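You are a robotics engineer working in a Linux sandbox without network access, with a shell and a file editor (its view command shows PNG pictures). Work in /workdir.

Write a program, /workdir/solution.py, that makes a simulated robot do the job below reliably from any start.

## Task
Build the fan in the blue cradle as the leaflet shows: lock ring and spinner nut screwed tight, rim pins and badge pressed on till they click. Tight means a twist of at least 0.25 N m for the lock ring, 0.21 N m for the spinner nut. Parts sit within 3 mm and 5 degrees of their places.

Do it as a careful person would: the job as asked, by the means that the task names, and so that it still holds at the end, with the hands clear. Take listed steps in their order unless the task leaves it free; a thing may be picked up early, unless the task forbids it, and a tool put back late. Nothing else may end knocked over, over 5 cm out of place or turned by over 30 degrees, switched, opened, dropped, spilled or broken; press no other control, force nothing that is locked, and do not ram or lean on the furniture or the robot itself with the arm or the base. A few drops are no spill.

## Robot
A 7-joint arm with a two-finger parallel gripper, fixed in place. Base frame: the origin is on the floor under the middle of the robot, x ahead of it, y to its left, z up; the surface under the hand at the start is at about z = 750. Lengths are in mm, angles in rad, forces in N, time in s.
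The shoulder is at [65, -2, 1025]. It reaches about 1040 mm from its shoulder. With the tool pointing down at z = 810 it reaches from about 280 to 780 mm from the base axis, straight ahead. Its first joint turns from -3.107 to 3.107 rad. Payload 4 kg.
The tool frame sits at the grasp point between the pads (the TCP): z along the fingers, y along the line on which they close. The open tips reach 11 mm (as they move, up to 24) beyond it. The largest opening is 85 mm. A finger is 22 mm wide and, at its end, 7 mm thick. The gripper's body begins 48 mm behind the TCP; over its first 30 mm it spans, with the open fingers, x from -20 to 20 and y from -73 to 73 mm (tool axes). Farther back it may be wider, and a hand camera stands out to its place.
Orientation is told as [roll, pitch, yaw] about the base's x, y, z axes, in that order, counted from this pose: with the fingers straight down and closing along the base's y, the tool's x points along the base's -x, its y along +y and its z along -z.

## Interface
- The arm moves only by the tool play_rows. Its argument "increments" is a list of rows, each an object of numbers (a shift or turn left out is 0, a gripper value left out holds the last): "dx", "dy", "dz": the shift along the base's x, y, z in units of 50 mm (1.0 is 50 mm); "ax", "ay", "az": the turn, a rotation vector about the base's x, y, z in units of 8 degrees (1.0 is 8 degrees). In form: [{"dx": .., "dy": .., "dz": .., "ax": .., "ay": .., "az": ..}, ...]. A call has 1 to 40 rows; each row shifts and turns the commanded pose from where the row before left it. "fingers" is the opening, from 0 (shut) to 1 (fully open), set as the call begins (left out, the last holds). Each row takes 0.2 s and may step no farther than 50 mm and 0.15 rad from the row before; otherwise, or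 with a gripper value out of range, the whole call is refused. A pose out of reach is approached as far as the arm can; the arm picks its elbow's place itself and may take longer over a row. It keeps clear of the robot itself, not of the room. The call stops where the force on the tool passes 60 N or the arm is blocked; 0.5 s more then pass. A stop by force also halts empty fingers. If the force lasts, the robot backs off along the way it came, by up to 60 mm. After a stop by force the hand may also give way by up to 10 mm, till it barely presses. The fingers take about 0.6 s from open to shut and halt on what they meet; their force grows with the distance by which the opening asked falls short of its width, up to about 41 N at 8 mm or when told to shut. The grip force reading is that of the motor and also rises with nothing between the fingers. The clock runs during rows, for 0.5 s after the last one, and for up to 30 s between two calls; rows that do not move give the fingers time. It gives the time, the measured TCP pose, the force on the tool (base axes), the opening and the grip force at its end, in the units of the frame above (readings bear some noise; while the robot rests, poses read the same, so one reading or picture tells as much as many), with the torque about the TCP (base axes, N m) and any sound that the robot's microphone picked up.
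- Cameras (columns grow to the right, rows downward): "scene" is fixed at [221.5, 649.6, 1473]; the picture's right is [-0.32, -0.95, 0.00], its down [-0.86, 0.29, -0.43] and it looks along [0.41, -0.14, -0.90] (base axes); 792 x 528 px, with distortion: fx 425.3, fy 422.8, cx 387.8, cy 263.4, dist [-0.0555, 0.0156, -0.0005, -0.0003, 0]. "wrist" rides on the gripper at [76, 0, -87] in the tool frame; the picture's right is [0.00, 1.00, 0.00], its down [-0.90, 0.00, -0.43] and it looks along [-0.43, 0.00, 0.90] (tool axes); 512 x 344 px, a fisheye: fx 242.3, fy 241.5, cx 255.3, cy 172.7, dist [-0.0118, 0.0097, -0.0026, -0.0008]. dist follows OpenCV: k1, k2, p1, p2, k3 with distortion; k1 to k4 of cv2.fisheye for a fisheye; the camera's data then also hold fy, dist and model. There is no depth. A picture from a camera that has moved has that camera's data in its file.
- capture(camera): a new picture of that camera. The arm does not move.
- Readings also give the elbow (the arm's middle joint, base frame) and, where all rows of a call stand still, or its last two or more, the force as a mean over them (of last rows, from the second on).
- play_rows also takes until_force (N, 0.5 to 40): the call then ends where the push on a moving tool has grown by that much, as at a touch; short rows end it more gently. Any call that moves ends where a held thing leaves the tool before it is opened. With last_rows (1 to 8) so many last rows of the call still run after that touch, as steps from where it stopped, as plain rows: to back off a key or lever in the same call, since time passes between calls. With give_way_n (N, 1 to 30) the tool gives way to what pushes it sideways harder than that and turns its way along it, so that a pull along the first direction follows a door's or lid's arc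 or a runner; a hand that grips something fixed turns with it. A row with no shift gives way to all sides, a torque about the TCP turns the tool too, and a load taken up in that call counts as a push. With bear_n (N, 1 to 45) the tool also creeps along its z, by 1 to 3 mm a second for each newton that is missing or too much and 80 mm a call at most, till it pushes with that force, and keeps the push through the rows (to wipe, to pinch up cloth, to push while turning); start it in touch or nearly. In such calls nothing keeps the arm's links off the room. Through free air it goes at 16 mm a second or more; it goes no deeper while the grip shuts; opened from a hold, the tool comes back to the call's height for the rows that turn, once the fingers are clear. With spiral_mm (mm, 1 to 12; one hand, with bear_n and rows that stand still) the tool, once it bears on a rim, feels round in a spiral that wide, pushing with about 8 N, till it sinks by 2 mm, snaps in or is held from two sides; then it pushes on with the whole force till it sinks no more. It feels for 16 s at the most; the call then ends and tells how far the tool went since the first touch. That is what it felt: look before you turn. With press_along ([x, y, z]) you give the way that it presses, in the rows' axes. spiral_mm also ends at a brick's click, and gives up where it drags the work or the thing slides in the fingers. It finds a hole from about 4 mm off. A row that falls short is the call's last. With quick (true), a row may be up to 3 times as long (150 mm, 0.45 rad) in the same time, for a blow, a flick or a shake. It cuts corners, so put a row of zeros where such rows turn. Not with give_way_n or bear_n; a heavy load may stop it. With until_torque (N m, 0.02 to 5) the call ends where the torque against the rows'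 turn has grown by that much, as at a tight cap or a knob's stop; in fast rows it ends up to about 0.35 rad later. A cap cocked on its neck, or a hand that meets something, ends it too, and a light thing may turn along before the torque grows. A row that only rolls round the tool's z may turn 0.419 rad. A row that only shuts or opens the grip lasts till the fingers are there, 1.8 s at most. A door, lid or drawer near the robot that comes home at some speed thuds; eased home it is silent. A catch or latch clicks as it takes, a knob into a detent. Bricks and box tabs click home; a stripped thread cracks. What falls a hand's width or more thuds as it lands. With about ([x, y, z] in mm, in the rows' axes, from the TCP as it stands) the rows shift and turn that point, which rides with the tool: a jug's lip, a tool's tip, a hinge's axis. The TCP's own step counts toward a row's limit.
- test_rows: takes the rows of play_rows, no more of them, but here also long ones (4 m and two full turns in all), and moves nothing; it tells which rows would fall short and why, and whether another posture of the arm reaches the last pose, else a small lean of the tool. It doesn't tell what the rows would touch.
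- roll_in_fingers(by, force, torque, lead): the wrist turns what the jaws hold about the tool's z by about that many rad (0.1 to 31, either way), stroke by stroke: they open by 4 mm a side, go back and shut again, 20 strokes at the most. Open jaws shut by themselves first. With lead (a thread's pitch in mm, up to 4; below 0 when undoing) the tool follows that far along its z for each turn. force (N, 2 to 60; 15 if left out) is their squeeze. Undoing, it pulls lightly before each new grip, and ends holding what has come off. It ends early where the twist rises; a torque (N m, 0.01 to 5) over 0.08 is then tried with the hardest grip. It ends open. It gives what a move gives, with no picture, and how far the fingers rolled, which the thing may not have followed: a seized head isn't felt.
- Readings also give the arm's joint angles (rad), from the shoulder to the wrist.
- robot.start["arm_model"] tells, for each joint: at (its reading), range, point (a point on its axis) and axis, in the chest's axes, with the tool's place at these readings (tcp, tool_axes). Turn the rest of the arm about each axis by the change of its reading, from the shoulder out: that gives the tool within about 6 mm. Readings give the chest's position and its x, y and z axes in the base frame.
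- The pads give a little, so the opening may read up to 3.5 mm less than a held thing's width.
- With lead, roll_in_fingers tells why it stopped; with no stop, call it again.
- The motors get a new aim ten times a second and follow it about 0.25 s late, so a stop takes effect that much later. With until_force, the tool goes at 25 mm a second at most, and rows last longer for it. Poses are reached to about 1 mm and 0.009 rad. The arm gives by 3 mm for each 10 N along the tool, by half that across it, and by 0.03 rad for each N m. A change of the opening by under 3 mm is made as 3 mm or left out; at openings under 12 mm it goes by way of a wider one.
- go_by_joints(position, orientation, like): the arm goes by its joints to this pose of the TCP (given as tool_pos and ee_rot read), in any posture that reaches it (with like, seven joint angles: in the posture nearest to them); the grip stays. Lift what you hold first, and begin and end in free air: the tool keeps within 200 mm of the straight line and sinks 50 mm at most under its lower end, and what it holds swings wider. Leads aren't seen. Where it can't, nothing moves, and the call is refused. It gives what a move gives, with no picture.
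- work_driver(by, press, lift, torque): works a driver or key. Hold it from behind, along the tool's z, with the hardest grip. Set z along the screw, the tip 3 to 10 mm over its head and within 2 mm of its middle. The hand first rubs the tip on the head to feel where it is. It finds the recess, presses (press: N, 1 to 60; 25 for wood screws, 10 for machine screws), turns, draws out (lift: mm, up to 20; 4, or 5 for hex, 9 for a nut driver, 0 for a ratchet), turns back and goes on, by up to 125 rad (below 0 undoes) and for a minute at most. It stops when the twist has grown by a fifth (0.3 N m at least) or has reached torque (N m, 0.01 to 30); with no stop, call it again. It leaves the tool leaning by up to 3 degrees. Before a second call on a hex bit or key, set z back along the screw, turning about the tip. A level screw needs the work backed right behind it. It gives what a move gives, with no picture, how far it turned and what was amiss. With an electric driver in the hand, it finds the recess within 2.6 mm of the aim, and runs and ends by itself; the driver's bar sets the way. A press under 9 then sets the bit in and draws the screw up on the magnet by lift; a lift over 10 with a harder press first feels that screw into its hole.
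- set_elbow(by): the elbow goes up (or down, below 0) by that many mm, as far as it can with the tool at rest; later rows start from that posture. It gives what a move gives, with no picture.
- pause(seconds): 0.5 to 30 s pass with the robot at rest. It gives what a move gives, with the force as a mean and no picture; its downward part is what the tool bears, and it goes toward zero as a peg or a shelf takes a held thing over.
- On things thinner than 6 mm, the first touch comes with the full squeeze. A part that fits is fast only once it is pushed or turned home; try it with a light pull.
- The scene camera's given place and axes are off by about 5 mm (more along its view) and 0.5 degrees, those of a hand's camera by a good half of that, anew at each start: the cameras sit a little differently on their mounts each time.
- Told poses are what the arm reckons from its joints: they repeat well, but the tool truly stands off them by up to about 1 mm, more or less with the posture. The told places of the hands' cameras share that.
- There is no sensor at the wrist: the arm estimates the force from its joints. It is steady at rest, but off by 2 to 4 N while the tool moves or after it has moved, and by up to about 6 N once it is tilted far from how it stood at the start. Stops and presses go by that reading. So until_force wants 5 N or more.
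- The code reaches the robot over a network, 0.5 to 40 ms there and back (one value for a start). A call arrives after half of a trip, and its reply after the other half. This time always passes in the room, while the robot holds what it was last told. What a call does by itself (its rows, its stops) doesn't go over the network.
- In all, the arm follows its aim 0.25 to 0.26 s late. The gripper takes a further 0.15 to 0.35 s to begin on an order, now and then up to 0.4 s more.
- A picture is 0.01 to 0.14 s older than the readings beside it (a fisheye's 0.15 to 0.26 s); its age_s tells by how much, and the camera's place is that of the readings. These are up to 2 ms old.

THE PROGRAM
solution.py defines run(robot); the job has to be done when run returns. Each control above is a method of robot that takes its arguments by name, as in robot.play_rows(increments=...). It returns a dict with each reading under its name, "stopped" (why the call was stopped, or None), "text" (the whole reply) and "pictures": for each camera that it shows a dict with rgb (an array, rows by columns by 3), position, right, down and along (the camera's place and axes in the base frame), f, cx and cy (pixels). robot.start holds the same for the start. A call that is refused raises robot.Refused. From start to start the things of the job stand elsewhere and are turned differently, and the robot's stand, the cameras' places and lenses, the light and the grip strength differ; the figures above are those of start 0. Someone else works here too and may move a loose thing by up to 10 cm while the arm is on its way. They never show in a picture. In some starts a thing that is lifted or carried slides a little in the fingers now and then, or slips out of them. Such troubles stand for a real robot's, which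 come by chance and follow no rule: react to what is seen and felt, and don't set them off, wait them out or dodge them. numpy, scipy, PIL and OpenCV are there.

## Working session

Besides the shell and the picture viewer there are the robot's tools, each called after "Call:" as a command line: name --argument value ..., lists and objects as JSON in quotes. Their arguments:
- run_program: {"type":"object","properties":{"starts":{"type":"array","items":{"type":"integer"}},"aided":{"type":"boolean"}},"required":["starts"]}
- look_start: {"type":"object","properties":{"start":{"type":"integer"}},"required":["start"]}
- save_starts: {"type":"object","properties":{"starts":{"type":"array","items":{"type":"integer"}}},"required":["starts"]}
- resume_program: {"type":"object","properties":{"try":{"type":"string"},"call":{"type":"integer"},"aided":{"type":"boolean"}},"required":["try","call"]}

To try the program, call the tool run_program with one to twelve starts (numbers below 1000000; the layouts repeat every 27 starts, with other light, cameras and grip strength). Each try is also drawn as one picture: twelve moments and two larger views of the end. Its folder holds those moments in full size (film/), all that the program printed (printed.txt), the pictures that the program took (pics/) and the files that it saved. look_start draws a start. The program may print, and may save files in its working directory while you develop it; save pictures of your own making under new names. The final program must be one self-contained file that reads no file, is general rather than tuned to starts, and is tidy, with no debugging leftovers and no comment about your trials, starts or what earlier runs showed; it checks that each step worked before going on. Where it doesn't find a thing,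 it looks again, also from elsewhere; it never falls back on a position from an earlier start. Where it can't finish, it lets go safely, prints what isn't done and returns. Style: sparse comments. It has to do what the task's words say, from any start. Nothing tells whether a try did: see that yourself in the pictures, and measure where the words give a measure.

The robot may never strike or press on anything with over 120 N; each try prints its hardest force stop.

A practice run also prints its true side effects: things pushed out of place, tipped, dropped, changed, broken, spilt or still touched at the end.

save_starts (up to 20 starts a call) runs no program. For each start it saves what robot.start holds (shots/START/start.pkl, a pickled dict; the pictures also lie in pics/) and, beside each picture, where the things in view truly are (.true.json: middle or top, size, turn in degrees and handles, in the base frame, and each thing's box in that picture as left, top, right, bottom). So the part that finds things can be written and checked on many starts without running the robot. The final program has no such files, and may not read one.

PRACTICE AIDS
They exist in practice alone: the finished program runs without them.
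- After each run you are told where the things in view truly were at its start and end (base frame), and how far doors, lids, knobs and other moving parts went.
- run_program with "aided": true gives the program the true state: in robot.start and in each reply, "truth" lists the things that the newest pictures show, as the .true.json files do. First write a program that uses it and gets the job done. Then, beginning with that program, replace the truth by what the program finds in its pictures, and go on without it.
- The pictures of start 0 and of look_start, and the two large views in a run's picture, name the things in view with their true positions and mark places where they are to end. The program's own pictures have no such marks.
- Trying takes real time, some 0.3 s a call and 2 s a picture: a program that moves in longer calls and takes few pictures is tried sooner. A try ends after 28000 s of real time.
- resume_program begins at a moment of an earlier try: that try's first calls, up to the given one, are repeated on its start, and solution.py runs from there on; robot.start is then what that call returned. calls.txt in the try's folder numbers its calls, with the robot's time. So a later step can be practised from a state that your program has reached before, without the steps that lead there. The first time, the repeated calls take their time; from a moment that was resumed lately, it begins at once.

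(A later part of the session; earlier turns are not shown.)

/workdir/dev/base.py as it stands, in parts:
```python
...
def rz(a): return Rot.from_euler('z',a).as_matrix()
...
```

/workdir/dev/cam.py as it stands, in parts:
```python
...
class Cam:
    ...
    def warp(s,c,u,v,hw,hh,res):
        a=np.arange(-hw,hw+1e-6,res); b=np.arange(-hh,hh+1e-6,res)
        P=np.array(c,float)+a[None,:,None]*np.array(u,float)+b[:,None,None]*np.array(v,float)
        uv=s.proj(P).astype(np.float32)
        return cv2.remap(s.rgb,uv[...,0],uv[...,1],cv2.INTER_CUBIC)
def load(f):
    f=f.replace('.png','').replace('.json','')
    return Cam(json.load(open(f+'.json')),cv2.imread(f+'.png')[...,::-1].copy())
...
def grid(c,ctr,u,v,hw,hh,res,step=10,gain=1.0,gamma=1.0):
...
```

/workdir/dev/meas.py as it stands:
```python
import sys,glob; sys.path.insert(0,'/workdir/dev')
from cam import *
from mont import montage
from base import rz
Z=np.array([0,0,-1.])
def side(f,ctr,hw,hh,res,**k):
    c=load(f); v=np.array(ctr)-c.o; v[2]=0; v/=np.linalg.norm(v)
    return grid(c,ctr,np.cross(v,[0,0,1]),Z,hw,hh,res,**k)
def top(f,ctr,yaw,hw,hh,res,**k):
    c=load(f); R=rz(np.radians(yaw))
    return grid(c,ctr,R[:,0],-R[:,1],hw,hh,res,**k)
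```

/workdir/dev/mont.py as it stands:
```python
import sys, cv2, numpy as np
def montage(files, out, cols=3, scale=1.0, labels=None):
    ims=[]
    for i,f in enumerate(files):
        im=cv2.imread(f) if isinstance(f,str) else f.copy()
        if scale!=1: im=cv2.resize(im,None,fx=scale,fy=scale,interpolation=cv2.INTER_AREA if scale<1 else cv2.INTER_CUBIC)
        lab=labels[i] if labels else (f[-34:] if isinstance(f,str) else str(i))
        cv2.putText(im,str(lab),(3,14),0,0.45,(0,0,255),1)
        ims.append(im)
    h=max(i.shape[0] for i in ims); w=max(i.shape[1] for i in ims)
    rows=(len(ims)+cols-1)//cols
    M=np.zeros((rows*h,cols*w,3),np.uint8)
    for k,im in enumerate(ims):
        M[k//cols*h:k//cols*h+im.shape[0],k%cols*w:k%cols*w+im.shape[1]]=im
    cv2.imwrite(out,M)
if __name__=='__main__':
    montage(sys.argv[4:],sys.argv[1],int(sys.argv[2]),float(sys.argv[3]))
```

```bash
cd /workdir; cat > dev/lay.py <<'E'
import sys,pickle; sys.path.insert(0,'/workdir/dev')
from meas import *
out={}
for s in range(40):
    d=pickle.load(open(f'shots/{s}/start.pkl','rb')); c=Cam(d['pictures']['scene'])
    im=c.warp([450,250,768],[1,0,0],[0,1,0],450,550,2).astype(float)
    r,g,b=im[...,0],im[...,1],im[...,2]
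    m=((b>1.18*g)&(b>1.45*r)&(b>40)).astype(np.uint8)
    m=cv2.morphologyEx(m,cv2.MORPH_CLOSE,np.ones((3,3)))
    cs,_=cv2.findContours(m,cv2.RETR_EXTERNAL,cv2.CHAIN_APPROX_NONE)
    rack=None;cr=[]
    for k in cs:
        if cv2.contourArea(k)<200: continue
        (x,y),(w,h),a=cv2.minAreaRect(k); x=x*2;y=y*2-300;w*=2;h*=2
        if w<h: w,h,a=h,w,a+90
        if w>120 and h<50: rack=(x,y,w,h,a)
        elif 70<h<120: cr.append((x,y,w,h,a))
    if rack is None or not cr: print(s,rack,cr); continue
    cr=min(cr,key=lambda q:np.hypot(q[0]-rack[0],q[1]-rack[1]))
    a=(rack[4]-90)%180
    if a>120:a-=180
    R=rz(np.radians(a))[:2,:2]; C=np.array(cr[:2])
    out[s]=(C,a)
    t=json.load(open(f'shots/{s}/pics/000_scene.true.json'))['things']
    if s<27: print(s,'cradle',C.round(),'r',round(np.hypot(*C)),'tab',round(a),'rack',((np.array(rack[:2])-C)@R).round(),np.round(rack[2:4]),'robot',((-C)@R).round(),[ (((np.array(x['centre'][:2])-C)@R).round().tolist(),round(x['yaw']-a)) for x in t if x['name']=='leaflet'],
      {x['name'][-5:]:round(np.hypot(*x['centre'][:2])) for x in t if np.hypot(*x['centre'][:2])>770 and x['name']!='leaflet'})
pickle.dump(out,open('dev/lay.pkl','wb'))
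M=np.full((900,1400,3),255,np.uint8)
col={'fan motor':(0,0,0),'dished rear guard':(120,120,120),'shaft collar':(0,100,160),'small impeller':(0,128,255),'small front guard':(160,80,0),'lock ring':(200,0,200),'spinner nut':(0,0,255),'centre badge':(0,160,0),'rim pin':(0,200,220),'leaflet':(255,200,200)}
rad={'fan motor':33,'dished rear guard':123,'shaft collar':9,'small impeller':90,'small front guard':122,'lock ring':25,'spinner nut':15,'centre badge':20,'rim pin':7,'leaflet':5}
px=lambda p:(int(700-p[1]),int(450-p[0]))
for s,(C,a) in out.items():
    R=rz(np.radians(a))[:2,:2]
    for x in json.load(open(f'shots/{s}/pics/000_scene.true.json'))['things']:
        cv2.circle(M,px((np.array(x['centre'][:2])-C)@R),rad[x['name']],col[x['name']],1)
    cv2.circle(M,px((-C)@R),4,(0,0,0),-1)
cv2.circle(M,px((0,0)),123,(255,0,0),2)
for u in range(-400,401,100):
    for v in range(-600,601,100): cv2.drawMarker(M,px((u,v)),(0,0,0),0,6)
cv2.imwrite('view/m1.png',M)
E
python3 dev/lay.py
```

```text
0 cradle [558. 257.] r 614 tab 45 rack [-167.   11.] [208.  36.] robot [-574.  217.] [] {'eller': 807, ' ring': 851}
1 cradle [450. 354.] r 573 tab 45 rack [-171.   10.] [208.  34.] robot [-569.   69.] [] {'r nut': 785, 'badge': 813}
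2 cradle [345. 393.] r 523 tab 46 rack [-169.    5.] [205.  38.] robot [-522.  -29.] [([307.0, -109.0], -91)] {'eller': 818, 'badge': 771}
3 cradle [472. 185.] r 507 tab 0 rack [-170.    5.] [200.  32.] robot [-472. -185.] [([317.0, -109.0], -85)] {'eller': 784, 'badge': 825}
4 cradle [428. 404.] r 588 tab 45 rack [-174.   11.] [211.  35.] robot [-588.   17.] [] {'eller': 786, 'badge': 889}
5 cradle [372. 362.] r 519 tab 45 rack [-163.   18.] [165.  38.] robot [-519.    8.] [([335.0, -97.0], -90)] {'badge': 788}
6 cradle [405. 402.] r 570 tab 45 rack [-166.   -1.] [199.  35.] robot [-570.    2.] [] {'eller': 875, 'r nut': 775, 'badge': 805}
7 (360.99066162109375, 186.95046997070312, 209.26535034179688, 49.78907775878906, 135.56726837158203) []
8 cradle [488. 254.] r 549 tab 45 rack [-170.    7.] [206.  35.] robot [-524.  165.] [] {'motor': 927, 'ollar': 858, 'badge': 802}
9 cradle [482. 320.] r 579 tab 45 rack [-167.    8.] [204.  34.] robot [-567.  115.] [] {'ollar': 911, 'eller': 798}
10 cradle [481. 324.] r 580 tab 44 rack [-161.    3.] [204.  41.] robot [-570.  104.] [] {' ring': 849, 'r nut': 796, 'badge': 897}
11 cradle [413. 401.] r 576 tab 44 rack [-164.    3.] [200.  35.] robot [-576.    3.] [] {'eller': 796, ' ring': 853, 'badge': 787}
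12 cradle [348. 387.] r 520 tab 45 rack [-173.    7.] [205.  33.] robot [-520.  -28.] [] {'eller': 772, ' ring': 785, 'badge': 795}
13 cradle [336. 386.] r 512 tab 45 rack [-162.    4.] [202.  41.] robot [-511.  -36.] [] {}
14 cradle [469. -22.] r 470 tab -1 rack [-173.   11.] [214.  33.] robot [-469.   16.] [([323.0, -137.0], -91)] {'r nut': 832}
15 cradle [488. 244.] r 545 tab 45 rack [-169.    9.] [211.  37.] robot [-517.  173.] [] {' ring': 834}
16 cradle [334. 397.] r 519 tab 45 rack [-163.    1.] [195.  35.] robot [-517.  -45.] [] {'r nut': 832, 'badge': 819}
17 cradle [262. 463.] r 531 tab 45 rack [-164.    1.] [199.  37.] robot [-512. -142.] [] {'eller': 771, 'badge': 828}
18 cradle [493. 274.] r 563 tab 45 rack [-191.  -10.] [208.  45.] robot [-542.  155.] [([320.0, -115.0], -90)] {'ollar': 916, ' ring': 827}
19 cradle [266. 461.] r 532 tab 45 rack [-166.    1.] [208.  44.] robot [-513. -138.] [] {'eller': 795, 'badge': 810}
20 cradle [414. 453.] r 613 tab 45 rack [-166.    2.] [201.  35.] robot [-612.  -28.] [] {'eller': 852, ' ring': 858, 'badge': 784}
21 cradle [412. 399.] r 574 tab 46 rack [-166.    4.] [198.  34.] robot [-573.   17.] [] {'ollar': 932, 'badge': 918}
22 cradle [475. 184.] r 509 tab 0 rack [-175.    9.] [206.  32.] robot [-475. -184.] [([331.0, -110.0], -88)] {'eller': 815, 'badge': 897}
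23 cradle [419. 462.] r 623 tab 45 rack [-169.    6.] [202.  33.] robot [-622.  -30.] [] {'eller': 864, ' ring': 777}
24 cradle [388. 355.] r 525 tab 45 rack [-169.   10.] [208.  33.] robot [-525.   23.] [] {'eller': 809}
25 cradle [546. 330.] r 638 tab 45 rack [-191.  -11.] [208.  48.] robot [-619.  153.] [] {'eller': 876, ' ring': 971}
26 cradle [424. 329.] r 537 tab 0 rack [-180.   10.] [206.  36.] robot [-424. -329.] [([338.0, -78.0], -88)] {'badge': 875}
```

View /workdir/view/m1.png

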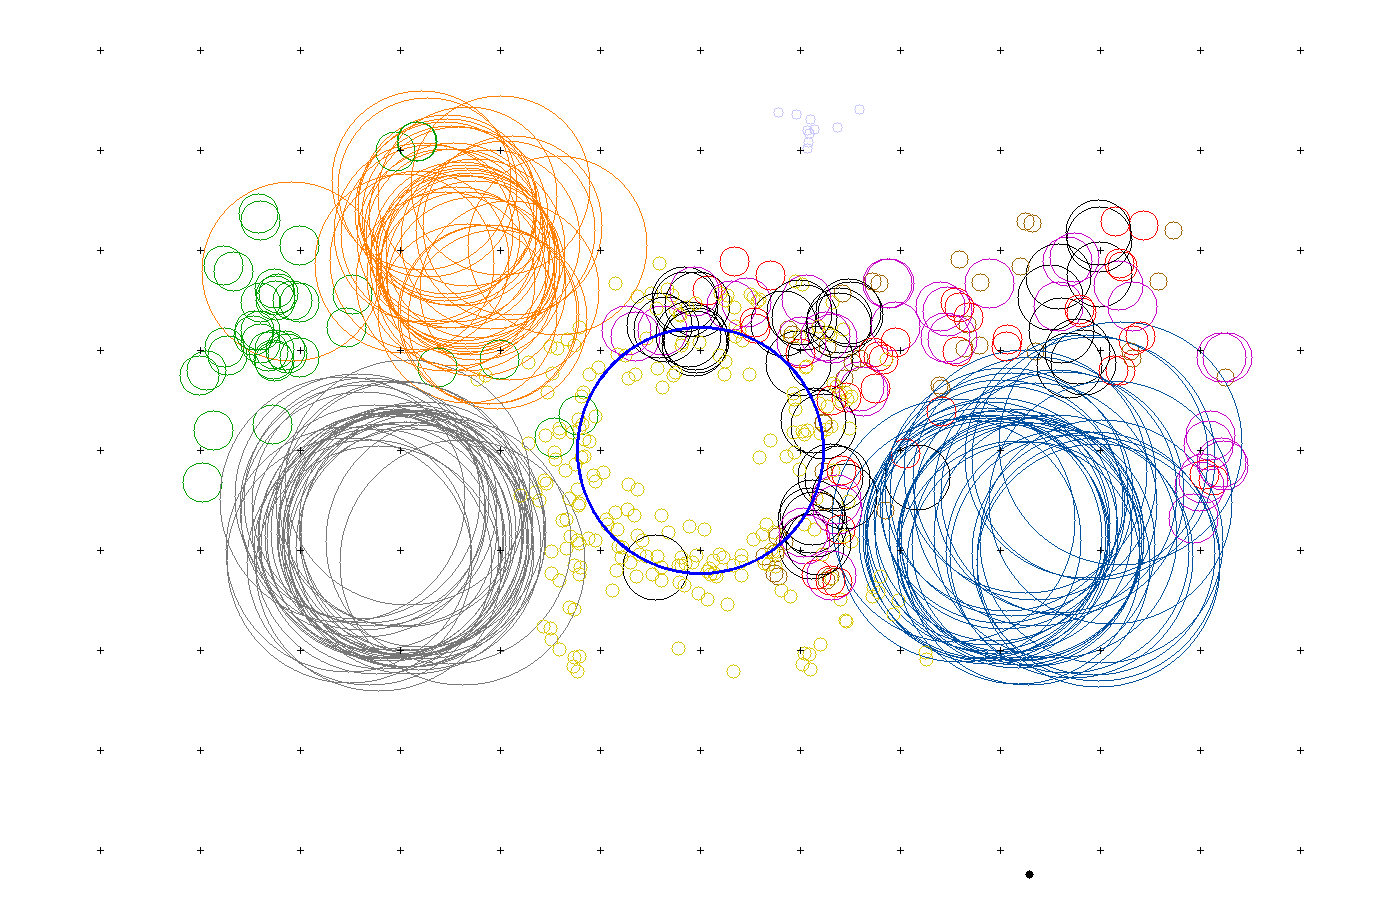

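```bash
cd /workdir; python3 - <<'E'
import sys,pickle; sys.path.insert(0,'/workdir/dev')
from meas import *
from base import *
ims=[];L=[]
for s in (7,18,25,9,4,8,11,17):
    d=pickle.load(open(f'shots/{s}/start.pkl','rb')); c=Cam(d['pictures']['scene'])
    p=np.array(d['tool_pos']); v=p-c.o; 
    if abs(v[1])>abs(v[0]): u=np.array([-1.,0,0]); t='x'
    else: u=np.array([0,1.,0]); t='y'
    ims.append(grid(c,p+[0,0,100],u,Z,150,150,0.65,step=50,gamma=.7)); L.append(f'{s} tool {t} view {v.round()}')
montage(ims,'view/m1.png',4,1,labels=L)
E
```

```text
(no output)
```

View /workdir/view/m1.png

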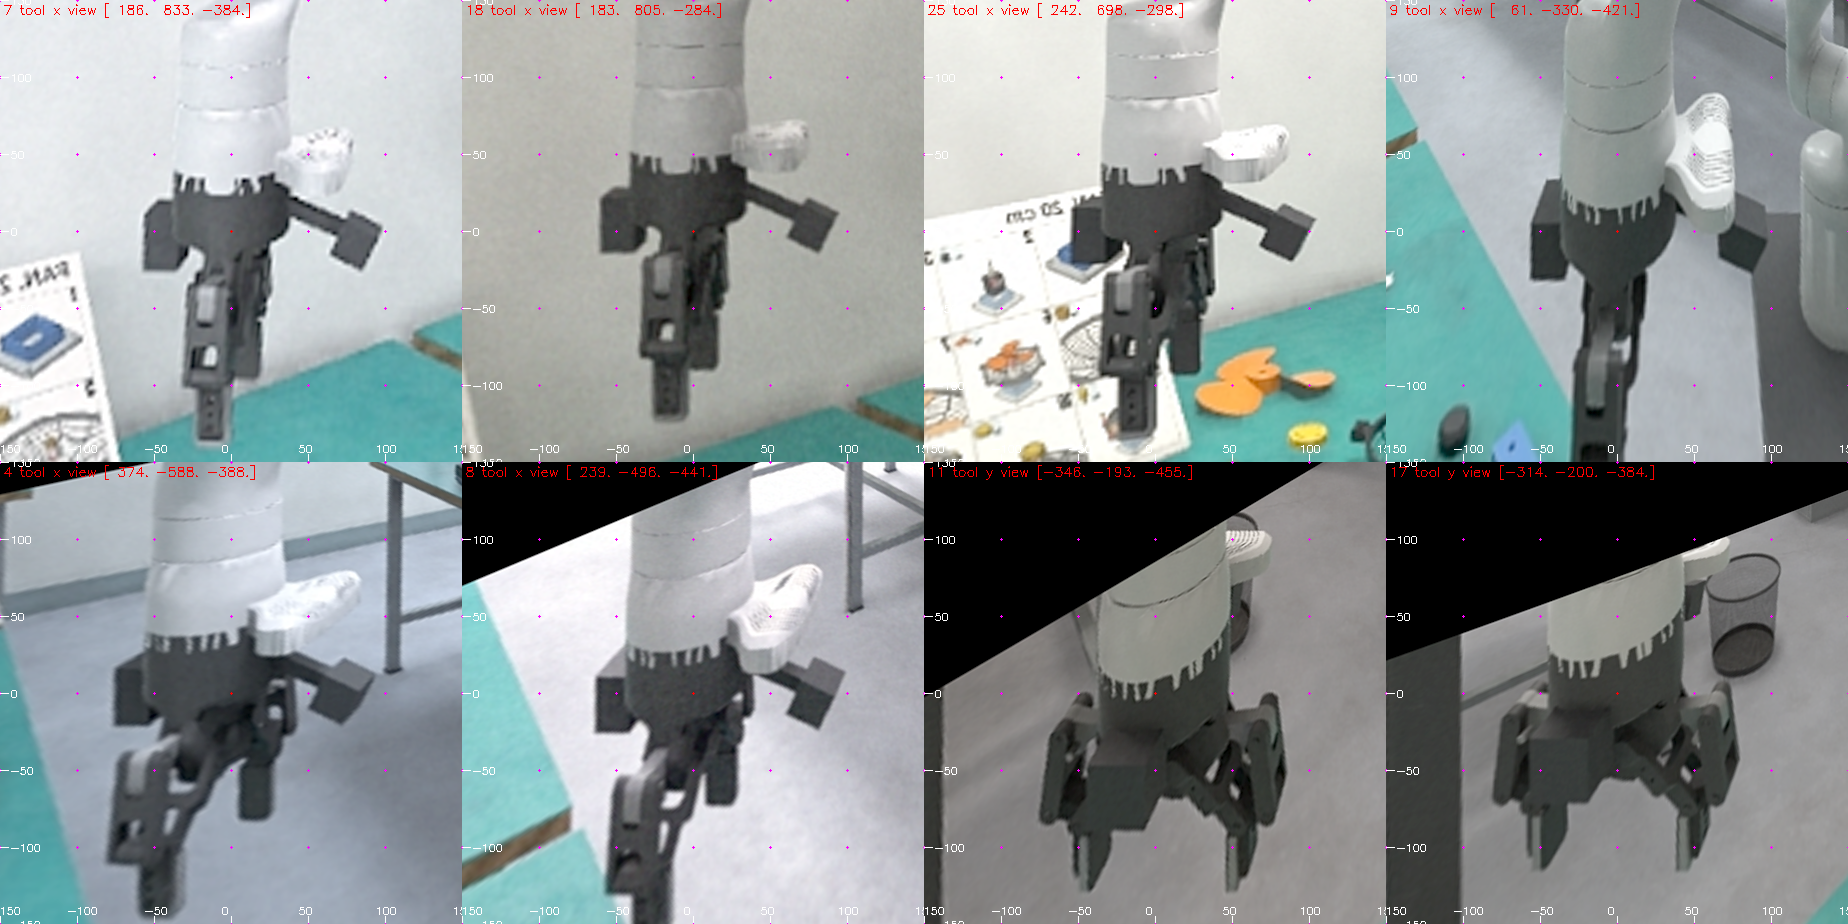

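```bash
mkdir -p /workdir/src; cd /workdir; cat > src/a_geom.py <<'E'
"""Builds the desk fan in the blue cradle, step by step as the leaflet shows."""
import cv2
import numpy as np
from scipy import ndimage
from scipy.spatial.transform import Rotation

UP = np.array([0.0, 0.0, 1.0])
DOWN_POSE = np.diag([-1.0, 1.0, -1.0])
LENS = np.array([76.0, 0.0, -87.0])
SIGHT = np.array([-0.429, 0.0, 0.903])
DEG = np.pi / 180
BENCH = 750.0


class Trouble(Exception):
    """A step did not go as planned."""


# ---------------------------------------------------------------- geometry

def vec(*parts):
    return np.hstack(parts).astype(float)


def norm(v):
    return np.linalg.norm(v, axis=-1)


def unit(v):
    return v / np.maximum(norm(v), 1e-9)[..., None]


def wrap(angle, period=2 * np.pi):
    return (angle + period / 2) % period - period / 2


def heading(angle):
    angle = np.asarray(angle, float)
    return np.stack([np.cos(angle), np.sin(angle), np.zeros_like(angle)], -1)


def bearing(v):
    return np.arctan2(v[1], v[0])


def turn(rotvec):
    return cv2.Rodrigues(np.asarray(rotvec, float))[0]


def rotvec(matrix):
    return Rotation.from_matrix(matrix).as_rotvec()


def spin(angle):
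    c, s = np.cos(angle), np.sin(angle)
    return np.array([[c, -s, 0], [s, c, 0], [0, 0, 1.0]])


def attitude(side, lean=0.0):
    """Fingers down with the camera toward `side`; a lean points the fingers that way too."""
    return spin(side + np.pi) @ turn([0, lean, 0]) @ DOWN_POSE


def tip_reach(width):
    """How far the fingertips reach beyond the TCP at this opening."""
    return np.sqrt(57.5 ** 2 - (37 - (85 - width) / 2) ** 2) - 33.4
E
cat > src/b_arm.py <<'E'


# ---------------------------------------------------------------- the arm

class Arm:
    """Moves the tool and keeps track of the pose last commanded."""

    def __init__(self, robot):
        self.robot = robot
        model, chest = robot.start["arm_model"], vec(robot.start["chest position"])
        points = np.array(model["point"])
        self.shoulder = chest + vec(points[0, :2], points[1, 2])
        self.links = [norm(points[3] - points[1]), norm(points[5] - points[3]), norm(model["tcp"] - points[5])]
        self.opening = 85.0
        self.heard = ""
        self.note(robot.start)
        self.resync()

    def note(self, reply):
        self.reply = reply
        self.p = vec(reply["tool_pos"])
        self.R = Rotation.from_euler("xyz", reply["ee_rot"]).as_matrix() @ DOWN_POSE
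        self.force = vec(reply.get("mean force", reply["force"]))
        self.width = reply["width"]
        self.heard += reply["text"]
        return reply

    def resync(self):
        self.aim_p, self.aim_R, self.samples = self.p.copy(), self.R.copy(), 1

    @staticmethod
    def rows(p, R, poses):
        rows = []
        for q, Q in poses:
            step = vec((q - p) / 50, rotvec(Q @ R.T) / (8 * DEG))
            rows.append(dict(zip(("dx", "dy", "dz", "ax", "ay", "az"), map(float, step))))
            p, R = q, Q
        return rows

    def play(self, poses, width=None, free=True, **options):
        """Runs through the poses; tells whether the last one was reached without a stop."""
        if width is not None:
            self.opening = float(np.clip(width, 0, 85))
            options["fingers"] = self.opening / 85
        for i in range(0, len(poses), 40):
            part = poses[i:i + 40]
            reply = self.note(self.robot.play_rows(increments=self.rows(self.aim_p, self.aim_R, part), **options))
            if reply["stopped"] or "out of reach" in reply["text"] or "bear_n" in options:
                self.resync()
                return False
            self.aim_p, self.aim_R = part[-1]
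        miss = self.p - self.aim_p
        if free and norm(miss) > 4:
            self.resync()
            return False
        if free:
            self.samples += 1
            share = max(1 / self.samples, 0.1)
            self.aim_p = self.aim_p + share * miss
            self.aim_R = turn(share * rotvec(self.R @ self.aim_R.T)) @ self.aim_R
        return True

    @staticmethod
    def line(p, R, q, Q, step=45.0):
        swing = rotvec(Q @ R.T)
        count = int(max(1, np.ceil(norm(q - p) / step), np.ceil(norm(swing) / 0.14)))
        return [(p + (q - p) * t, turn(swing * t) @ R) for t in np.arange(1, count + 1) / count]

    def move(self, p, R=None, step=45.0, **options):
        R = self.aim_R if R is None else R
        return self.play(self.line(self.aim_p, self.aim_R, vec(p), R, step), **options)

    def shift(self, by, step=45.0, **options):
        return self.move(self.aim_p + by, step=step, **options)

    def settle(self, p, R=None, within=0.45, tries=4):
        """Goes to a pose nearby and corrects till the readings agree."""
        R = self.aim_R if R is None else R
        self.move(p, R, step=20)
        for _ in range(tries):
            if norm((self.p - p)[:2]) < within and abs(self.p[2] - p[2]) < 2 * within:
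                break
            self.move(self.aim_p + 0.9 * (p - self.p), R, free=False)

    def feel(self, by, force=6.0, step=2.0):
        """Moves till something is touched; tells whether it was."""
        by = vec(by)
        return not self.shift(by, step=max(step, norm(by) / 39), until_force=force, free=False)

    def grip(self, width):
        self.play([(self.aim_p, self.aim_R)], width=width, free=False)

    def rest(self, seconds=0.5):
        self.note(self.robot.pause(seconds=seconds))

    def posture(self, p, R):
        """Wrist distance and the last three joint angles with the elbow straight up."""
        upper, fore, hand = self.links
        d = p - hand * R[:, 2] - self.shoulder
        span = norm(d)
        out = unit(vec(d[:2], 0))
        rise = np.arcsin(d[2] / span) + np.arccos(np.clip((upper ** 2 + span ** 2 - fore ** 2) / (2 * upper * span), -1, 1))
        along = unit(d - upper * (np.cos(rise) * out + np.sin(rise) * UP))
        hinge = np.cross(UP, out)
        under = np.cross(hinge, along)
        roll = wrap(np.arctan2(R[:, 2] @ hinge, R[:, 2] @ under), np.pi)
        bend = np.arctan2(R[:, 2] @ (np.cos(roll) * under + np.sin(roll) * hinge), R[:, 2] @ along)
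        axis = np.cos(roll) * hinge - np.sin(roll) * under
        return span, roll, bend, np.arctan2(axis @ R[:, 0], -axis @ R[:, 1])

    def ease(self, p, R):
        """How comfortably a pose is reached: below 0 it is not, 1 is plenty."""
        span, roll, bend, twist = self.posture(p, R)
        skew = 1.0 if abs(bend * np.sin(roll)) < 0.06 else (1.25 - abs(roll)) / 0.4
        return min(1.0, (sum(self.links[:2]) - 10 - span) / 40, (span - 300) / 50,
                   (1.98 - abs(bend)) / 0.2, (2.85 - abs(twist)) / 0.3, skew)

    def polar(self, p, R):
        d = p - self.shoulder
        azimuth = bearing(d)
        local = spin(-azimuth) @ R
        axis = np.cross(-UP, local[:, 2])
        lean = unit(axis) * np.arctan2(norm(axis), -local[2, 2])
        return vec(azimuth, norm(d[:2]), p[2], lean[:2], bearing((turn(-lean) @ local)[:, 0]))

    def from_polar(self, c):
        p = vec(self.shoulder[:2], c[2]) + c[1] * heading(c[0])
        return p, spin(c[0]) @ turn(vec(c[3:5], 0)) @ attitude(c[5])

    def arc(self, p, R, q, Q, step=45.0):
        """A way round the robot's base that keeps the last joint off its stop."""
        a, b = self.polar(p, R), self.polar(q, Q)
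        roll = self.reply["joint angles"][6]
        if abs(a[5]) > 2 and abs(roll) > 2 and a[5] * roll > 0:
            a[5] -= 2 * np.pi * np.sign(a[5])
        d = b - a
        length = norm(vec(d[0] * max(a[1], b[1]), d[1:3]))
        swing = abs(d[0] + d[5]) + norm(d[3:5]) + abs(d[0]) * max(norm(a[3:5]), norm(b[3:5]))
        count = int(max(1, np.ceil(length / step), np.ceil(swing / 0.14)))
        return [self.from_polar(a + d * t) for t in np.arange(1, count + 1) / count]
E
cat > dev/build.sh <<'E'
#!/bin/bash
# usage: build.sh [experiment.py]
cd /workdir
cat src/*.py > dev/lib.py
if [ -n "$1" ]; then cat src/*.py dev/dbg.py "$1" > solution.py; else cp dev/lib.py solution.py; fi
E
chmod +x dev/build.sh; touch dev/dbg.py; dev/build.sh; python3 - <<'E'
import sys,pickle; sys.path.insert(0,'/workdir/dev')
from lib import *
class Rb: pass
for s in range(0,40,3):
    r=Rb(); r.start=pickle.load(open(f'shots/{s}/start.pkl','rb')); a=Arm(r)
    print(s,a.shoulder.round(1),np.round(a.links,1),np.round(a.posture(a.p,a.R),2),a.reply['joint angles'],a.polar(a.p,a.R).round(2), np.abs(a.from_polar(a.polar(a.p,a.R))[1]-a.R).max().round(5))
for p,e,q in [([560.9, 299.3, 901.5],[0.004, 0.002, -1.572],[0.314, 0.813, -0.463, 1.18, 0.353, 1.222, 0.799]),([560.1, 299.5, 773.5],[0.0, -0.002, -2.965],[0.48, 0.932, -0.11, 1.307, 0.112, 0.911, -0.44])]:
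    R=Rotation.from_euler('xyz',e).as_matrix()@DOWN_POSE
    print(np.round(a.posture(vec(p),R),2),q,a.polar(vec(p),R).round(2))
print(attitude(0,.5).round(2))
E
```

```text
0 [  60.1    0.  1025. ] [420.7 314.5 309.5] [537.56   0.     1.29   1.89] [1.225, 0.326, -0.024, 1.52, 0.009, 1.295, 1.89] [   1.25  437.25 1028.2     0.     -0.      1.89] 0.0
3 [ 5.9900e+01 -1.0000e-01  1.0249e+03] [420.9 314.5 309.5] [551.44   0.     1.4    3.08] [-0.611, 0.45, -1.038, 1.442, 0.386, 1.468, 2.719] [ 6.0000e-02  4.2514e+02  1.0666e+03  0.0000e+00 -0.0000e+00  3.0800e+00] 0.0
6 [ 6.0100e+01 -1.0000e-01  1.0246e+03] [420.8 314.4 309.5] [555.74   0.     1.39   1.95] [1.192, 0.302, 0.002, 1.447, 0.0, 1.393, 1.953] [   1.19  434.49 1061.6     0.     -0.      1.95] 0.0
9 [  60.     0.  1024.9] [420.8 314.4 309.5] [513.48   0.     1.33   2.18] [0.942, 0.199, -0.021, 1.616, 0.003, 1.326, 2.178] [ 9.6000e-01  3.8803e+02  1.0517e+03  0.0000e+00 -0.0000e+00  2.1800e+00] 0.0
12 [ 5.990e+01 -1.000e-01  1.025e+03] [420.8 314.4 309.5] [564.31  -0.     1.28   3.07] [-0.454, 0.611, -0.927, 1.386, 0.487, 1.382, 2.669] [ 7.000e-02  4.838e+02  1.007e+03 -0.000e+00 -0.000e+00  3.070e+00] 0.0
15 [  59.9    0.  1024.9] [420.8 314.4 309.5] [517.38   0.     1.45   1.95] [1.187, 0.089, 0.0, 1.6, 0.0, 1.45, 1.955] [   1.19  349.7  1096.7     0.     -0.      1.95] 0.0
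18 [  60.     0.  1024.7] [420.8 314.4 309.5] [559.32   0.     1.33   2.41] [0.625, 0.389, -0.15, 1.428, 0.058, 1.33, 2.363] [ 7.3000e-01  4.6205e+02  1.0304e+03  0.0000e+00 -0.0000e+00  2.4100e+00] 0.0
21 [6.0000e+01 1.0000e-01 1.0248e+03] [420.8 314.4 309.5] [600.53   0.     1.53   2.86] [-0.211, 0.492, -0.862, 1.223, 0.367, 1.58, 2.559] [ 2.8000e-01  4.6632e+02  1.0937e+03  0.0000e+00 -0.0000e+00  2.8600e+00] 0.0
24 [ 6.0000e+01 -1.0000e-01  1.0248e+03] [420.7 314.3 309.5] [524.69   0.     1.48   1.91] [1.23, 0.093, 0.002, 1.573, 0.0, 1.477, 1.913] [   1.23  352.   1104.4     0.     -0.      1.91] 0.0
27 [  60.     0.  1024.8] [420.8 314.5 309.5] [511.54  -0.     1.24   2.42] [0.585, 0.286, -0.173, 1.62, 0.052, 1.239, 2.375] [ 7.2000e-01  4.1289e+02  1.0176e+03 -0.0000e+00 -0.0000e+00  2.4300e+00] 0.0
30 [  60.1    0.  1024.7] [420.8 314.4 309.5] [563.41   0.     1.28  -2.99] [0.279, 0.501, 0.698, 1.431, -0.323, 1.325, -2.705] [-1.5000e-01  4.8353e+02  1.0044e+03  0.0000e+00 -0.0000e+00 -2.9900e+00] 0.0
33 [  60.     0.  1024.9] [420.8 314.5 309.5] [514.78  -0.     1.25   2.35] [0.744, 0.283, -0.058, 1.609, 0.017, 1.248, 2.339] [ 7.9000e-01  4.1550e+02  1.0199e+03 -0.0000e+00 -0.0000e+00  2.3500e+00] 0.0
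36 [5.9900e+01 1.0000e-01 1.0248e+03] [420.8 314.4 309.5] [515.14  -0.     1.3    2.99] [-0.613, 0.436, -1.121, 1.587, 0.4, 1.37, 2.59] [ 1.5000e-01  4.0076e+02  1.0396e+03 -0.0000e+00 -0.0000e+00  2.9900e+00] 0.0
39 [  60.2    0.  1024.9] [420.8 314.5 309.5] [590.68   0.     1.41   2.6 ] [0.281, 0.482, -0.428, 1.279, 0.195, 1.421, 2.447] [ 5.4000e-01  4.9085e+02  1.0440e+03  0.0000e+00 -0.0000e+00  2.6000e+00] 0.0
[610.99  -0.     1.18   1.03] [0.314, 0.813, -0.463, 1.18, 0.353, 1.222, 0.799] [ 5.4000e-01  5.8334e+02  9.0150e+02 -0.0000e+00 -0.0000e+00  1.0300e+00]
[ 5.8622e+02  0.0000e+00  9.1000e-01 -3.6000e-01] [0.48, 0.932, -0.11, 1.307, 0.112, 0.911, -0.44] [ 5.4000e-01  5.8275e+02  7.7350e+02  0.0000e+00  0.0000e+00 -3.6000e-01]
[[ 0.88 -0.    0.48]
 [-0.   -1.   -0.  ]
 [ 0.48  0.   -0.88]]
```

```bash
cd /workdir; sed -i 's/abs(roll) > 2 and a\[5\] \* roll > 0/abs(roll) > 2 and a[5] * roll < 0/' src/b_arm.py
cat > src/c_view.py <<'E'


# ---------------------------------------------------------------- pictures

class View:
    """A picture of the hand camera; `mount` corrects the camera's told place and axes."""

    def __init__(self, picture, mount, p=None, R=None, width=85.0):
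        self.rgb = picture["rgb"].astype(np.float32)
        u, _, v = np.linalg.svd(np.array([picture[k] for k in ("right", "down", "along")], float))
        self.told = vec(picture["position"]), u @ v
        self.focal = vec(picture["f"], picture["fy"])
        self.centre = vec(picture["cx"], picture["cy"])
        self.dist = vec(picture["dist"])
        self.p, self.R, self.width = p, R, width
        self.remount(mount)

    def remount(self, mount):
        eye, axes = self.told
        self.eye, self.axes = eye + mount[:3] @ axes, turn(mount[3:]) @ axes

    def bend(self, theta):
        return np.polyval(vec(self.dist[::-1], 1), theta * theta)

    def project(self, points):
        q = (points - self.eye) @ self.axes.T
        r = np.hypot(q[..., 0], q[..., 1]) + 1e-9
        theta = np.minimum(np.arctan2(r, q[..., 2]), 1.45)
        return q[..., :2] * (theta * self.bend(theta) / r)[..., None] * self.focal + self.centre

    def ray(self, pixels):
        n = (pixels - self.centre) / self.focal
        theta = bent = norm(n) + 1e-9
        for _ in range(4):
            theta = bent / self.bend(theta)
        return np.concatenate([unit(n) * np.sin(theta)[..., None], np.cos(theta)[..., None]], -1) @ self.axes

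    def at_height(self, pixels, z):
        ray = self.ray(pixels)
        return self.eye + ray * ((z - self.eye[2]) / ray[..., 2])[..., None]

    def sample(self, image, pixels, fill=0.0):
        pixels = pixels.astype(np.float32).reshape(-1, pixels.shape[-2], 2)
        return cv2.remap(image, pixels[..., 0], pixels[..., 1], cv2.INTER_LINEAR, borderValue=fill)
E
cat > dev/dbg.py <<'E'


# ==== dev helpers
import pickle as _pk, time as _time
def dump(name, obj):
    _pk.dump(obj, open(name + '.pkl', 'wb'))
E
cat > dev/x_collect.py <<'E'
def run(robot):
    arm = Arm(robot); out = []
    truth = robot.start['truth']
    lay = _pk.load(open('/workdir/dev/lay.pkl', 'rb'))
    motor = [t for t in truth if t['name'] == 'fan motor'][0]['centre']
    import json
    best = min(lay, key=lambda s: norm(vec([t for t in json.load(open(f'/workdir/shots/{s}/pics/000_scene.true.json'))['things'] if t['name'] == 'fan motor'][0]['centre']) - motor))
    C, a = lay[best]; C = vec(C, BENCH); a = a * DEG
    def go(p, R):
        ok = arm.play(arm.arc(arm.aim_p, arm.aim_R, p, R) + [(p, R)])
        print(ok, arm.p, (arm.p - p).round(1), np.round(arm.posture(p, R), 2), arm.reply['joint angles'], round(arm.ease(p, R), 2))
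        if not ok: print(arm.reply['text'])
    def shot(tag):
        d = robot.capture(camera='wrist')
        out.append((tag, d['pictures']['wrist'], arm.p, arm.R, arm.width, d['truth']))
    for az in (60, 25, -10):
        go(*arm.from_polar(vec(az * DEG, 470, 1080, 0, -0.5, 0))); shot('sweep')
    U, V = heading(a), heading(a + np.pi / 2)
    def over(target, height, side):
        R = attitude(side, 25.4 * DEG)
        return target + UP * height - R @ LENS, R
    for v in (380, 0, -380):
        t = C + V * v + U * 20
        go(*over(t, 340, bearing(t - arm.shoulder))); shot('over')
    mid = C - 72 * U; az = bearing(mid - arm.shoulder)
    for psi in (-140, -47, 47, 140):
        go(mid + UP * 160, attitude(az + psi * DEG)); shot('cal')
    go(*over(C - 170 * U, 240, az + 60 * DEG)); shot('cal')
    go(*over(C, 240, az)); shot('cal')
    arm.rest(1); shot('again')
    dump('views', (out, truth, C, a))
E
dev/build.sh dev/x_collect.py
```

```text
(no output)
```

Call:
run_program --starts '[0,1,3,6,8,11,14,17,21,23,25,26]' --aided true

```text
start 0: the program ran to its end; ended at 43 s after 26 calls; force stops 0; side effects: none; picture: runs/008_start0/film.png
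truly, at the start (base frame, mm): fan motor middle [633.0, 340.0, 813.0], turned -141.0 degrees; dished rear guard middle [307.0, 426.0, 772.0], turned -44.0 degrees; shaft collar middle [525.0, 111.0, 755.0], turned -116.0 degrees; small impeller middle [549.0, 592.0, 761.0], turned -59.0 degrees; small front guard middle [748.0, 6.0, 782.0], turned -40.0 degrees; lock ring middle [831.0, 182.0, 757.0], turned -7.0 degrees; spinner nut middle [645.0, 136.0, 761.0], turned -137.0 degrees; centre badge middle [328.0, 650.0, 755.0], turned -169.0 degrees; rim pin middle [485.0, 340.0, 756.0], turned 3.0 degrees; rim pin middle [451.0, 171.0, 756.0], turned -159.0 degrees; rim pin middle [434.0, 241.0, 756.0], turned -93.0 degrees; rim pin middle [499.0, 163.0, 756.0], turned -110.0 degrees; rim pin middle [356.0, 231.0, 756.0], turned -62.0 degrees; rim pin middle [703.0, 188.0, 756.0], turned 32.0 degrees
truly, at the end (base frame, mm): fan motor middle [633.0, 340.0, 813.0], turned -141.0 degrees; dished rear guard middle [307.0, 426.0, 772.0], turned -44.0 degrees; shaft collar middle [525.0, 111.0, 755.0], turned -116.0 degrees; small impeller middle [549.0, 592.0, 761.0], turned -59.0 degrees; small front guard middle [748.0, 6.0, 782.0], turned -40.0 degrees; lock ring middle [831.0, 182.0, 757.0], turned -7.0 degrees; spinner nut middle [645.0, 136.0, 761.0], turned -137.0 degrees; centre badge middle [328.0, 650.0, 755.0], turned -169.0 degrees; rim pin middle [485.0, 340.0, 756.0], turned 3.0 degrees; rim pin middle [451.0, 171.0, 756.0], turned -159.0 degrees; rim pin middle [434.0, 241.0, 756.0], turned -93.0 degrees; rim pin middle [499.0, 163.0, 756.0], turned -110.0 degrees; rim pin middle [356.0, 231.0, 756.0], turned -62.0 degrees; rim pin middle [703.0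, 188.0, 756.0], turned 32.0 degrees; leaflet middle [900.0, 342.0, 883.0], turned -46.0 degrees
True [ 295.1  407.1 1080.3] [-0.   0.1  0.3] [458.38   0.     0.77  -0.  ] [1.248, 0.047, 0.215, 1.826, -0.019, 0.771, 0.021] 1.0
True [ 486.1  198.3 1080.5] [ 0.  -0.3  0.5] [458.38   0.     0.77  -0.  ] [0.873, 0.042, 0.471, 1.834, -0.058, 0.77, 0.065] 1.0
True [ 522.8  -82.  1081. ] [-0.2 -0.4  1. ] [458.38   0.     0.77  -0.  ] [0.642, 0.044, 0.874, 1.84, -0.087, 0.777, 0.096] 1.0
True [287.6 508.9 978.7] [-0.3  0.2 -0.1] [484.53   0.     0.6    0.  ] [1.349, 0.374, 0.272, 1.735, -0.194, 0.606, 0.171] 1.0
True [544.3 255.5 978.1] [ 0.5 -0.6 -0.7] [475.77  -0.     0.59  -0.  ] [0.845, 0.372, 0.49, 1.77, -0.342, 0.621, 0.3] 1.0
True [811.3   4.3 978. ] [ 0.3  0.3 -0.8] [660.78  -0.     0.96  -0.  ] [0.22, 0.852, 0.546, 0.932, -0.517, 1.016, 0.257] 1.0
True [507.  204.9 909.3] [ 0.  -0.3 -0.7] [528.82   0.     1.03  -2.44] [1.035, 0.747, 1.058, 1.581, -0.679, 1.223, -1.868] 1.0
True [507.5 205.7 910.1] [0.5 0.5 0.1] [528.82   0.     1.03  -0.82] [0.831, 0.614, 0.651, 1.571, -0.407, 1.094, -0.468] 1.0
True [507.6 205.2 909.6] [ 0.6  0.  -0.4] [528.82   0.     1.03   0.82] [0.567, 0.56, 0.218, 1.562, -0.133, 1.033, 0.939] 1.0
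True [507.7 205.  910.2] [ 0.7 -0.2  0.2] [528.82   0.     1.03   2.44] [0.311, 0.567, -0.182, 1.552, 0.11, 1.031, 2.354] 1.0
True [435.4 104.3 879.2] [0.1 0.2 0.4] [387.65   0.67   0.76   2.07] [-0.164, 0.429, -0.112, 2.061, -0.611, 0.738, 2.014] 1.0
True [528.8 243.5 879.2] [-0.2  0.1  0.4] [ 4.1767e+02 -1.1000e-01  2.6000e-01 -1.6000e-01] [0.78, 0.492, 0.396, 1.972, -0.578, 0.311, 0.475] 1.0

start 1: the program ran to its end; ended at 43 s after 26 calls; force stops 0; side effects: none; picture: runs/008_start1/film.png
truly, at the start (base frame, mm): fan motor middle [479.0, 226.0, 813.0], turned -83.0 degrees; dished rear guard middle [184.0, 509.0, 772.0], turned -45.0 degrees; shaft collar middle [598.0, 376.0, 755.0], turned 100.0 degrees; small impeller middle [419.0, 646.0, 761.0], turned -25.0 degrees; small front guard middle [639.0, 22.0, 782.0], turned 125.0 degrees; lock ring middle [608.0, 286.0, 757.0], turned -70.0 degrees; spinner nut middle [735.0, 277.0, 761.0], turned -102.0 degrees; centre badge middle [264.0, 769.0, 755.0], turned 121.0 degrees; rim pin middle [386.0, 461.0, 756.0], turned -16.0 degrees; rim pin middle [532.0, 470.0, 756.0], turned 42.0 degrees; rim pin middle [476.0, 133.0, 756.0], turned -151.0 degrees; rim pin middle [208.0, 290.0, 756.0], turned -30.0 degrees; rim pin middle [346.0, 337.0, 756.0], turned -140.0 degrees; rim pin middle [563.0, 416.0, 756.0], turned 68.0 degrees
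truly, at the end (base frame, mm): fan motor middle [479.0, 226.0, 813.0], turned -83.0 degrees; dished rear guard middle [184.0, 509.0, 772.0], turned -45.0 degrees; shaft collar middle [598.0, 376.0, 755.0], turned 100.0 degrees; small impeller middle [419.0, 646.0, 761.0], turned -25.0 degrees; small front guard middle [639.0, 22.0, 782.0], turned 125.0 degrees; lock ring middle [608.0, 286.0, 757.0], turned -70.0 degrees; spinner nut middle [735.0, 277.0, 761.0], turned -102.0 degrees; centre badge middle [264.0, 769.0, 755.0], turned 121.0 degrees; rim pin middle [386.0, 461.0, 756.0], turned -16.0 degrees; rim pin middle [532.0, 470.0, 756.0], turned 42.0 degrees; rim pin middle [208.0, 290.0, 756.0], turned -30.0 degrees; rim pin middle [346.0, 337.0, 756.0], turned -140.0 degrees; rim pin middle [563.0, 416.0, 756.0], turned 68.0 degrees; leaflet middle [750.0, 495.0, 883.0], turned -42.0 degrees
True [ 294.2  406.7 1080.5] [-0.8 -0.4  0.5] [458.67   0.     0.77  -0.  ] [0.384, 0.086, -0.714, 1.805, 0.106, 0.771, -0.093] 1.0
True [ 486.2  197.8 1080.5] [ 0.2 -0.9  0.5] [458.67   0.     0.77  -0.  ] [0.051, 0.065, -0.407, 1.813, 0.051, 0.766, -0.042] 1.0
True [ 522.5  -81.8 1080.6] [-0.4 -0.3  0.6] [458.67   0.     0.77  -0.  ] [-0.271, 0.054, -0.091, 1.815, -0.003, 0.775, 0.012] 1.0
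True [189.4 605.3 979.8] [ 0.  -0.4  1. ] [539.77   0.     0.68  -0.  ] [1.026, 0.565, -0.539, 1.494, 0.469, 0.745, -0.358] 1.0
True [441.6 345.8 979.9] [ 0.2 -0.8  1.1] [448.34  -0.     0.56  -0.  ] [0.379, 0.319, -0.454, 1.847, 0.286, 0.574, -0.246] 1.0
True [703.   94.  980.2] [ 0.7 -0.4  1.4] [566.92  -0.     0.73  -0.  ] [0.005, 0.583, -0.232, 1.391, 0.204, 0.742, -0.147] 1.0
True [399.5 302.9 910.8] [-0.1  0.3  0.8] [494.78   0.     0.97  -2.44] [0.857, 0.482, 0.19, 1.693, -0.106, 0.976, -2.34] 1.0
True [399.9 302.6 911. ] [0.3 0.  1. ] [494.78   0.     0.97  -0.82] [0.588, 0.496, -0.202, 1.679, 0.119, 0.979, -0.929] 1.0
True [399.8 302.6 911.2] [0.2 0.  1.2] [494.78   0.     0.97   0.82] [0.304, 0.574, -0.648, 1.669, 0.393, 1.031, 0.468] 1.0
True [399.7 302.8 911.4] [0.1 0.2 1.4] [494.78   0.     0.97   2.44] [0.094, 0.737, -1.07, 1.665, 0.7, 1.168, 1.826] 1.0
True [336.9 202.5 880.5] [ 0.3 -0.1  1.7] [339.56   0.73   0.7    2.13] [-0.545, 0.593, -1.079, 2.197, 0.162, 0.532, 1.213] 0.79
True [427.7 333.  881.1] [0.6 0.3 2.3] [ 3.8648e+02 -2.0000e-02  2.1000e-01 -3.0000e-02] [0.696, 0.421, -0.051, 2.063, 0.113, 0.215, -0.112] 1.0

start 3: the program ran to its end; ended at 42 s after 26 calls; force stops 0; side effects: none; picture: runs/008_start3/film.png
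truly, at the start (base frame, mm): fan motor middle [608.0, 35.0, 813.0], turned 24.0 degrees; dished rear guard middle [384.0, 496.0, 772.0], turned -86.0 degrees; shaft collar middle [534.0, -56.0, 755.0], turned 74.0 degrees; small impeller middle [663.0, 418.0, 761.0], turned -165.0 degrees; small front guard middle [380.0, -103.0, 782.0], turned -95.0 degrees; lock ring middle [457.0, -338.0, 757.0], turned -27.0 degrees; spinner nut middle [656.0, -237.0, 761.0], turned -29.0 degrees; centre badge middle [569.0, 598.0, 755.0], turned -90.0 degrees; rim pin middle [346.0, 169.0, 756.0], turned 23.0 degrees; rim pin middle [488.0, 81.0, 756.0], turned 102.0 degrees; rim pin middle [379.0, 306.0, 756.0], turned -139.0 degrees; rim pin middle [439.0, 339.0, 756.0], turned 156.0 degrees; rim pin middle [625.0, 132.0, 756.0], turned -105.0 degrees; rim pin middle [536.0, 49.0, 756.0], turned 109.0 degrees; leaflet middle [789.0, 76.0, 883.0], turned -85.0 degrees
truly, at the end (base frame, mm): fan motor middle [608.0, 35.0, 813.0], turned 24.0 degrees; dished rear guard middle [384.0, 496.0, 772.0], turned -86.0 degrees; shaft collar middle [534.0, -56.0, 755.0], turned 74.0 degrees; small impeller middle [663.0, 418.0, 761.0], turned -165.0 degrees; small front guard middle [380.0, -103.0, 782.0], turned -95.0 degrees; lock ring middle [457.0, -338.0, 757.0], turned -27.0 degrees; spinner nut middle [656.0, -237.0, 761.0], turned -29.0 degrees; centre badge middle [569.0, 598.0, 755.0], turned -90.0 degrees; rim pin middle [346.0, 169.0, 756.0], turned 23.0 degrees; rim pin middle [488.0, 81.0, 756.0], turned 102.0 degrees; rim pin middle [379.0, 306.0, 756.0], turned -139.0 degrees; rim pin middle [439.0, 339.0, 756.0], turned 156.0 degrees; rim pin middle [625.0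, 132.0, 756.0], turned -105.0 degrees; rim pin middle [536.0, 49.0, 756.0], turned 109.0 degrees; leaflet middle [789.0, 76.0, 883.0], turned -85.0 degrees
True [ 295.2  407.7 1080.1] [0.3 0.8 0.1] [458.45   0.     0.77  -0.  ] [0.311, 0.101, -0.796, 1.799, 0.126, 0.775, -0.108] 1.0
True [ 486.2  197.4 1080.2] [ 0.3 -1.1  0.2] [458.45   0.     0.77  -0.  ] [-0.031, 0.073, -0.489, 1.806, 0.054, 0.775, -0.04] 1.0
True [ 521.9  -81.7 1080.5] [-0.9  0.   0.5] [458.45   0.     0.77  -0.  ] [-0.335, 0.056, -0.169, 1.815, 0.024, 0.775, -0.023] 1.0
True [472.4 541.2 979.7] [-0.6  1.1  0.9] [595.01   0.     0.79  -0.  ] [0.665, 0.689, -0.482, 1.26, 0.447, 0.834, -0.291] 1.0
True [462.7 172.6 979.7] [-0.5 -0.1  0.9] [384.9  -0.    0.5  -0. ] [0.017, 0.141, -0.429, 2.065, 0.145, 0.506, -0.134] 1.0
True [ 463.4 -181.8  979.4] [-0.   0.3  0.6] [388.04  -0.     0.5   -0.  ] [-0.463, 0.131, -0.042, 2.061, 0.017, 0.508, -0.012] 1.0
True [399.6 184.6 910. ] [-0.4 -0.4  0. ] [433.36   0.     0.88  -2.44] [0.517, 0.349, 0.028, 1.913, -0.01, 0.878, -2.426] 1.0
True [400.1 184.4 910. ] [ 0.1 -0.6  0. ] [433.36   0.     0.88  -0.82] [0.218, 0.382, -0.368, 1.899, 0.176, 0.894, -0.995] 1.0
True [399.4 185.  910. ] [-0.6  0.   0. ] [433.36   0.     0.88   0.82] [-0.073, 0.475, -0.794, 1.89, 0.414, 0.948, 0.403] 1.0
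True [400.1 184.4 909.7] [ 0.1 -0.6 -0.3] [433.36   0.     0.88   2.44] [-0.293, 0.686, -1.229, 1.887, 0.728, 1.108, 1.717] 1.0
True [301.1 153.6 879.3] [-0.1 -0.1  0.5] [273.67   0.84   0.61   2.19] [-0.853, 0.538, -1.26, 2.41, 0.244, 0.396, 1.007] -0.53
True [444.2 170.  878.8] [-0.3 -0.  -0. ] [3.1781e+02 4.5000e-01 1.2000e-01 5.5000e-01] [0.239, 0.309, -0.169, 2.286, 0.072, 0.11, 0.037] 0.36

start 6: the program ran to its end; ended at 42 s after 26 calls; force stops 0; side effects: none; picture: runs/008_start6/film.png
truly, at the start (base frame, mm): fan motor middle [466.0, 510.0, 813.0], turned 70.0 degrees; dished rear guard middle [133.0, 540.0, 772.0], turned -46.0 degrees; shaft collar middle [649.0, 392.0, 755.0], turned 141.0 degrees; small impeller middle [397.0, 780.0, 761.0], turned -66.0 degrees; small front guard middle [556.0, 89.0, 782.0], turned 71.0 degrees; lock ring middle [661.0, 301.0, 757.0], turned 68.0 degrees; spinner nut middle [758.0, 160.0, 761.0], turned 65.0 degrees; centre badge middle [169.0, 787.0, 755.0], turned 56.0 degrees; rim pin middle [390.0, 564.0, 756.0], turned 18.0 degrees; rim pin middle [594.0, 446.0, 756.0], turned 39.0 degrees; rim pin middle [525.0, 342.0, 756.0], turned 135.0 degrees; rim pin middle [276.0, 371.0, 756.0], turned -157.0 degrees; rim pin middle [332.0, 418.0, 760.0], turned 138.0 degrees; rim pin middle [512.0, 449.0, 756.0], turned -161.0 degrees
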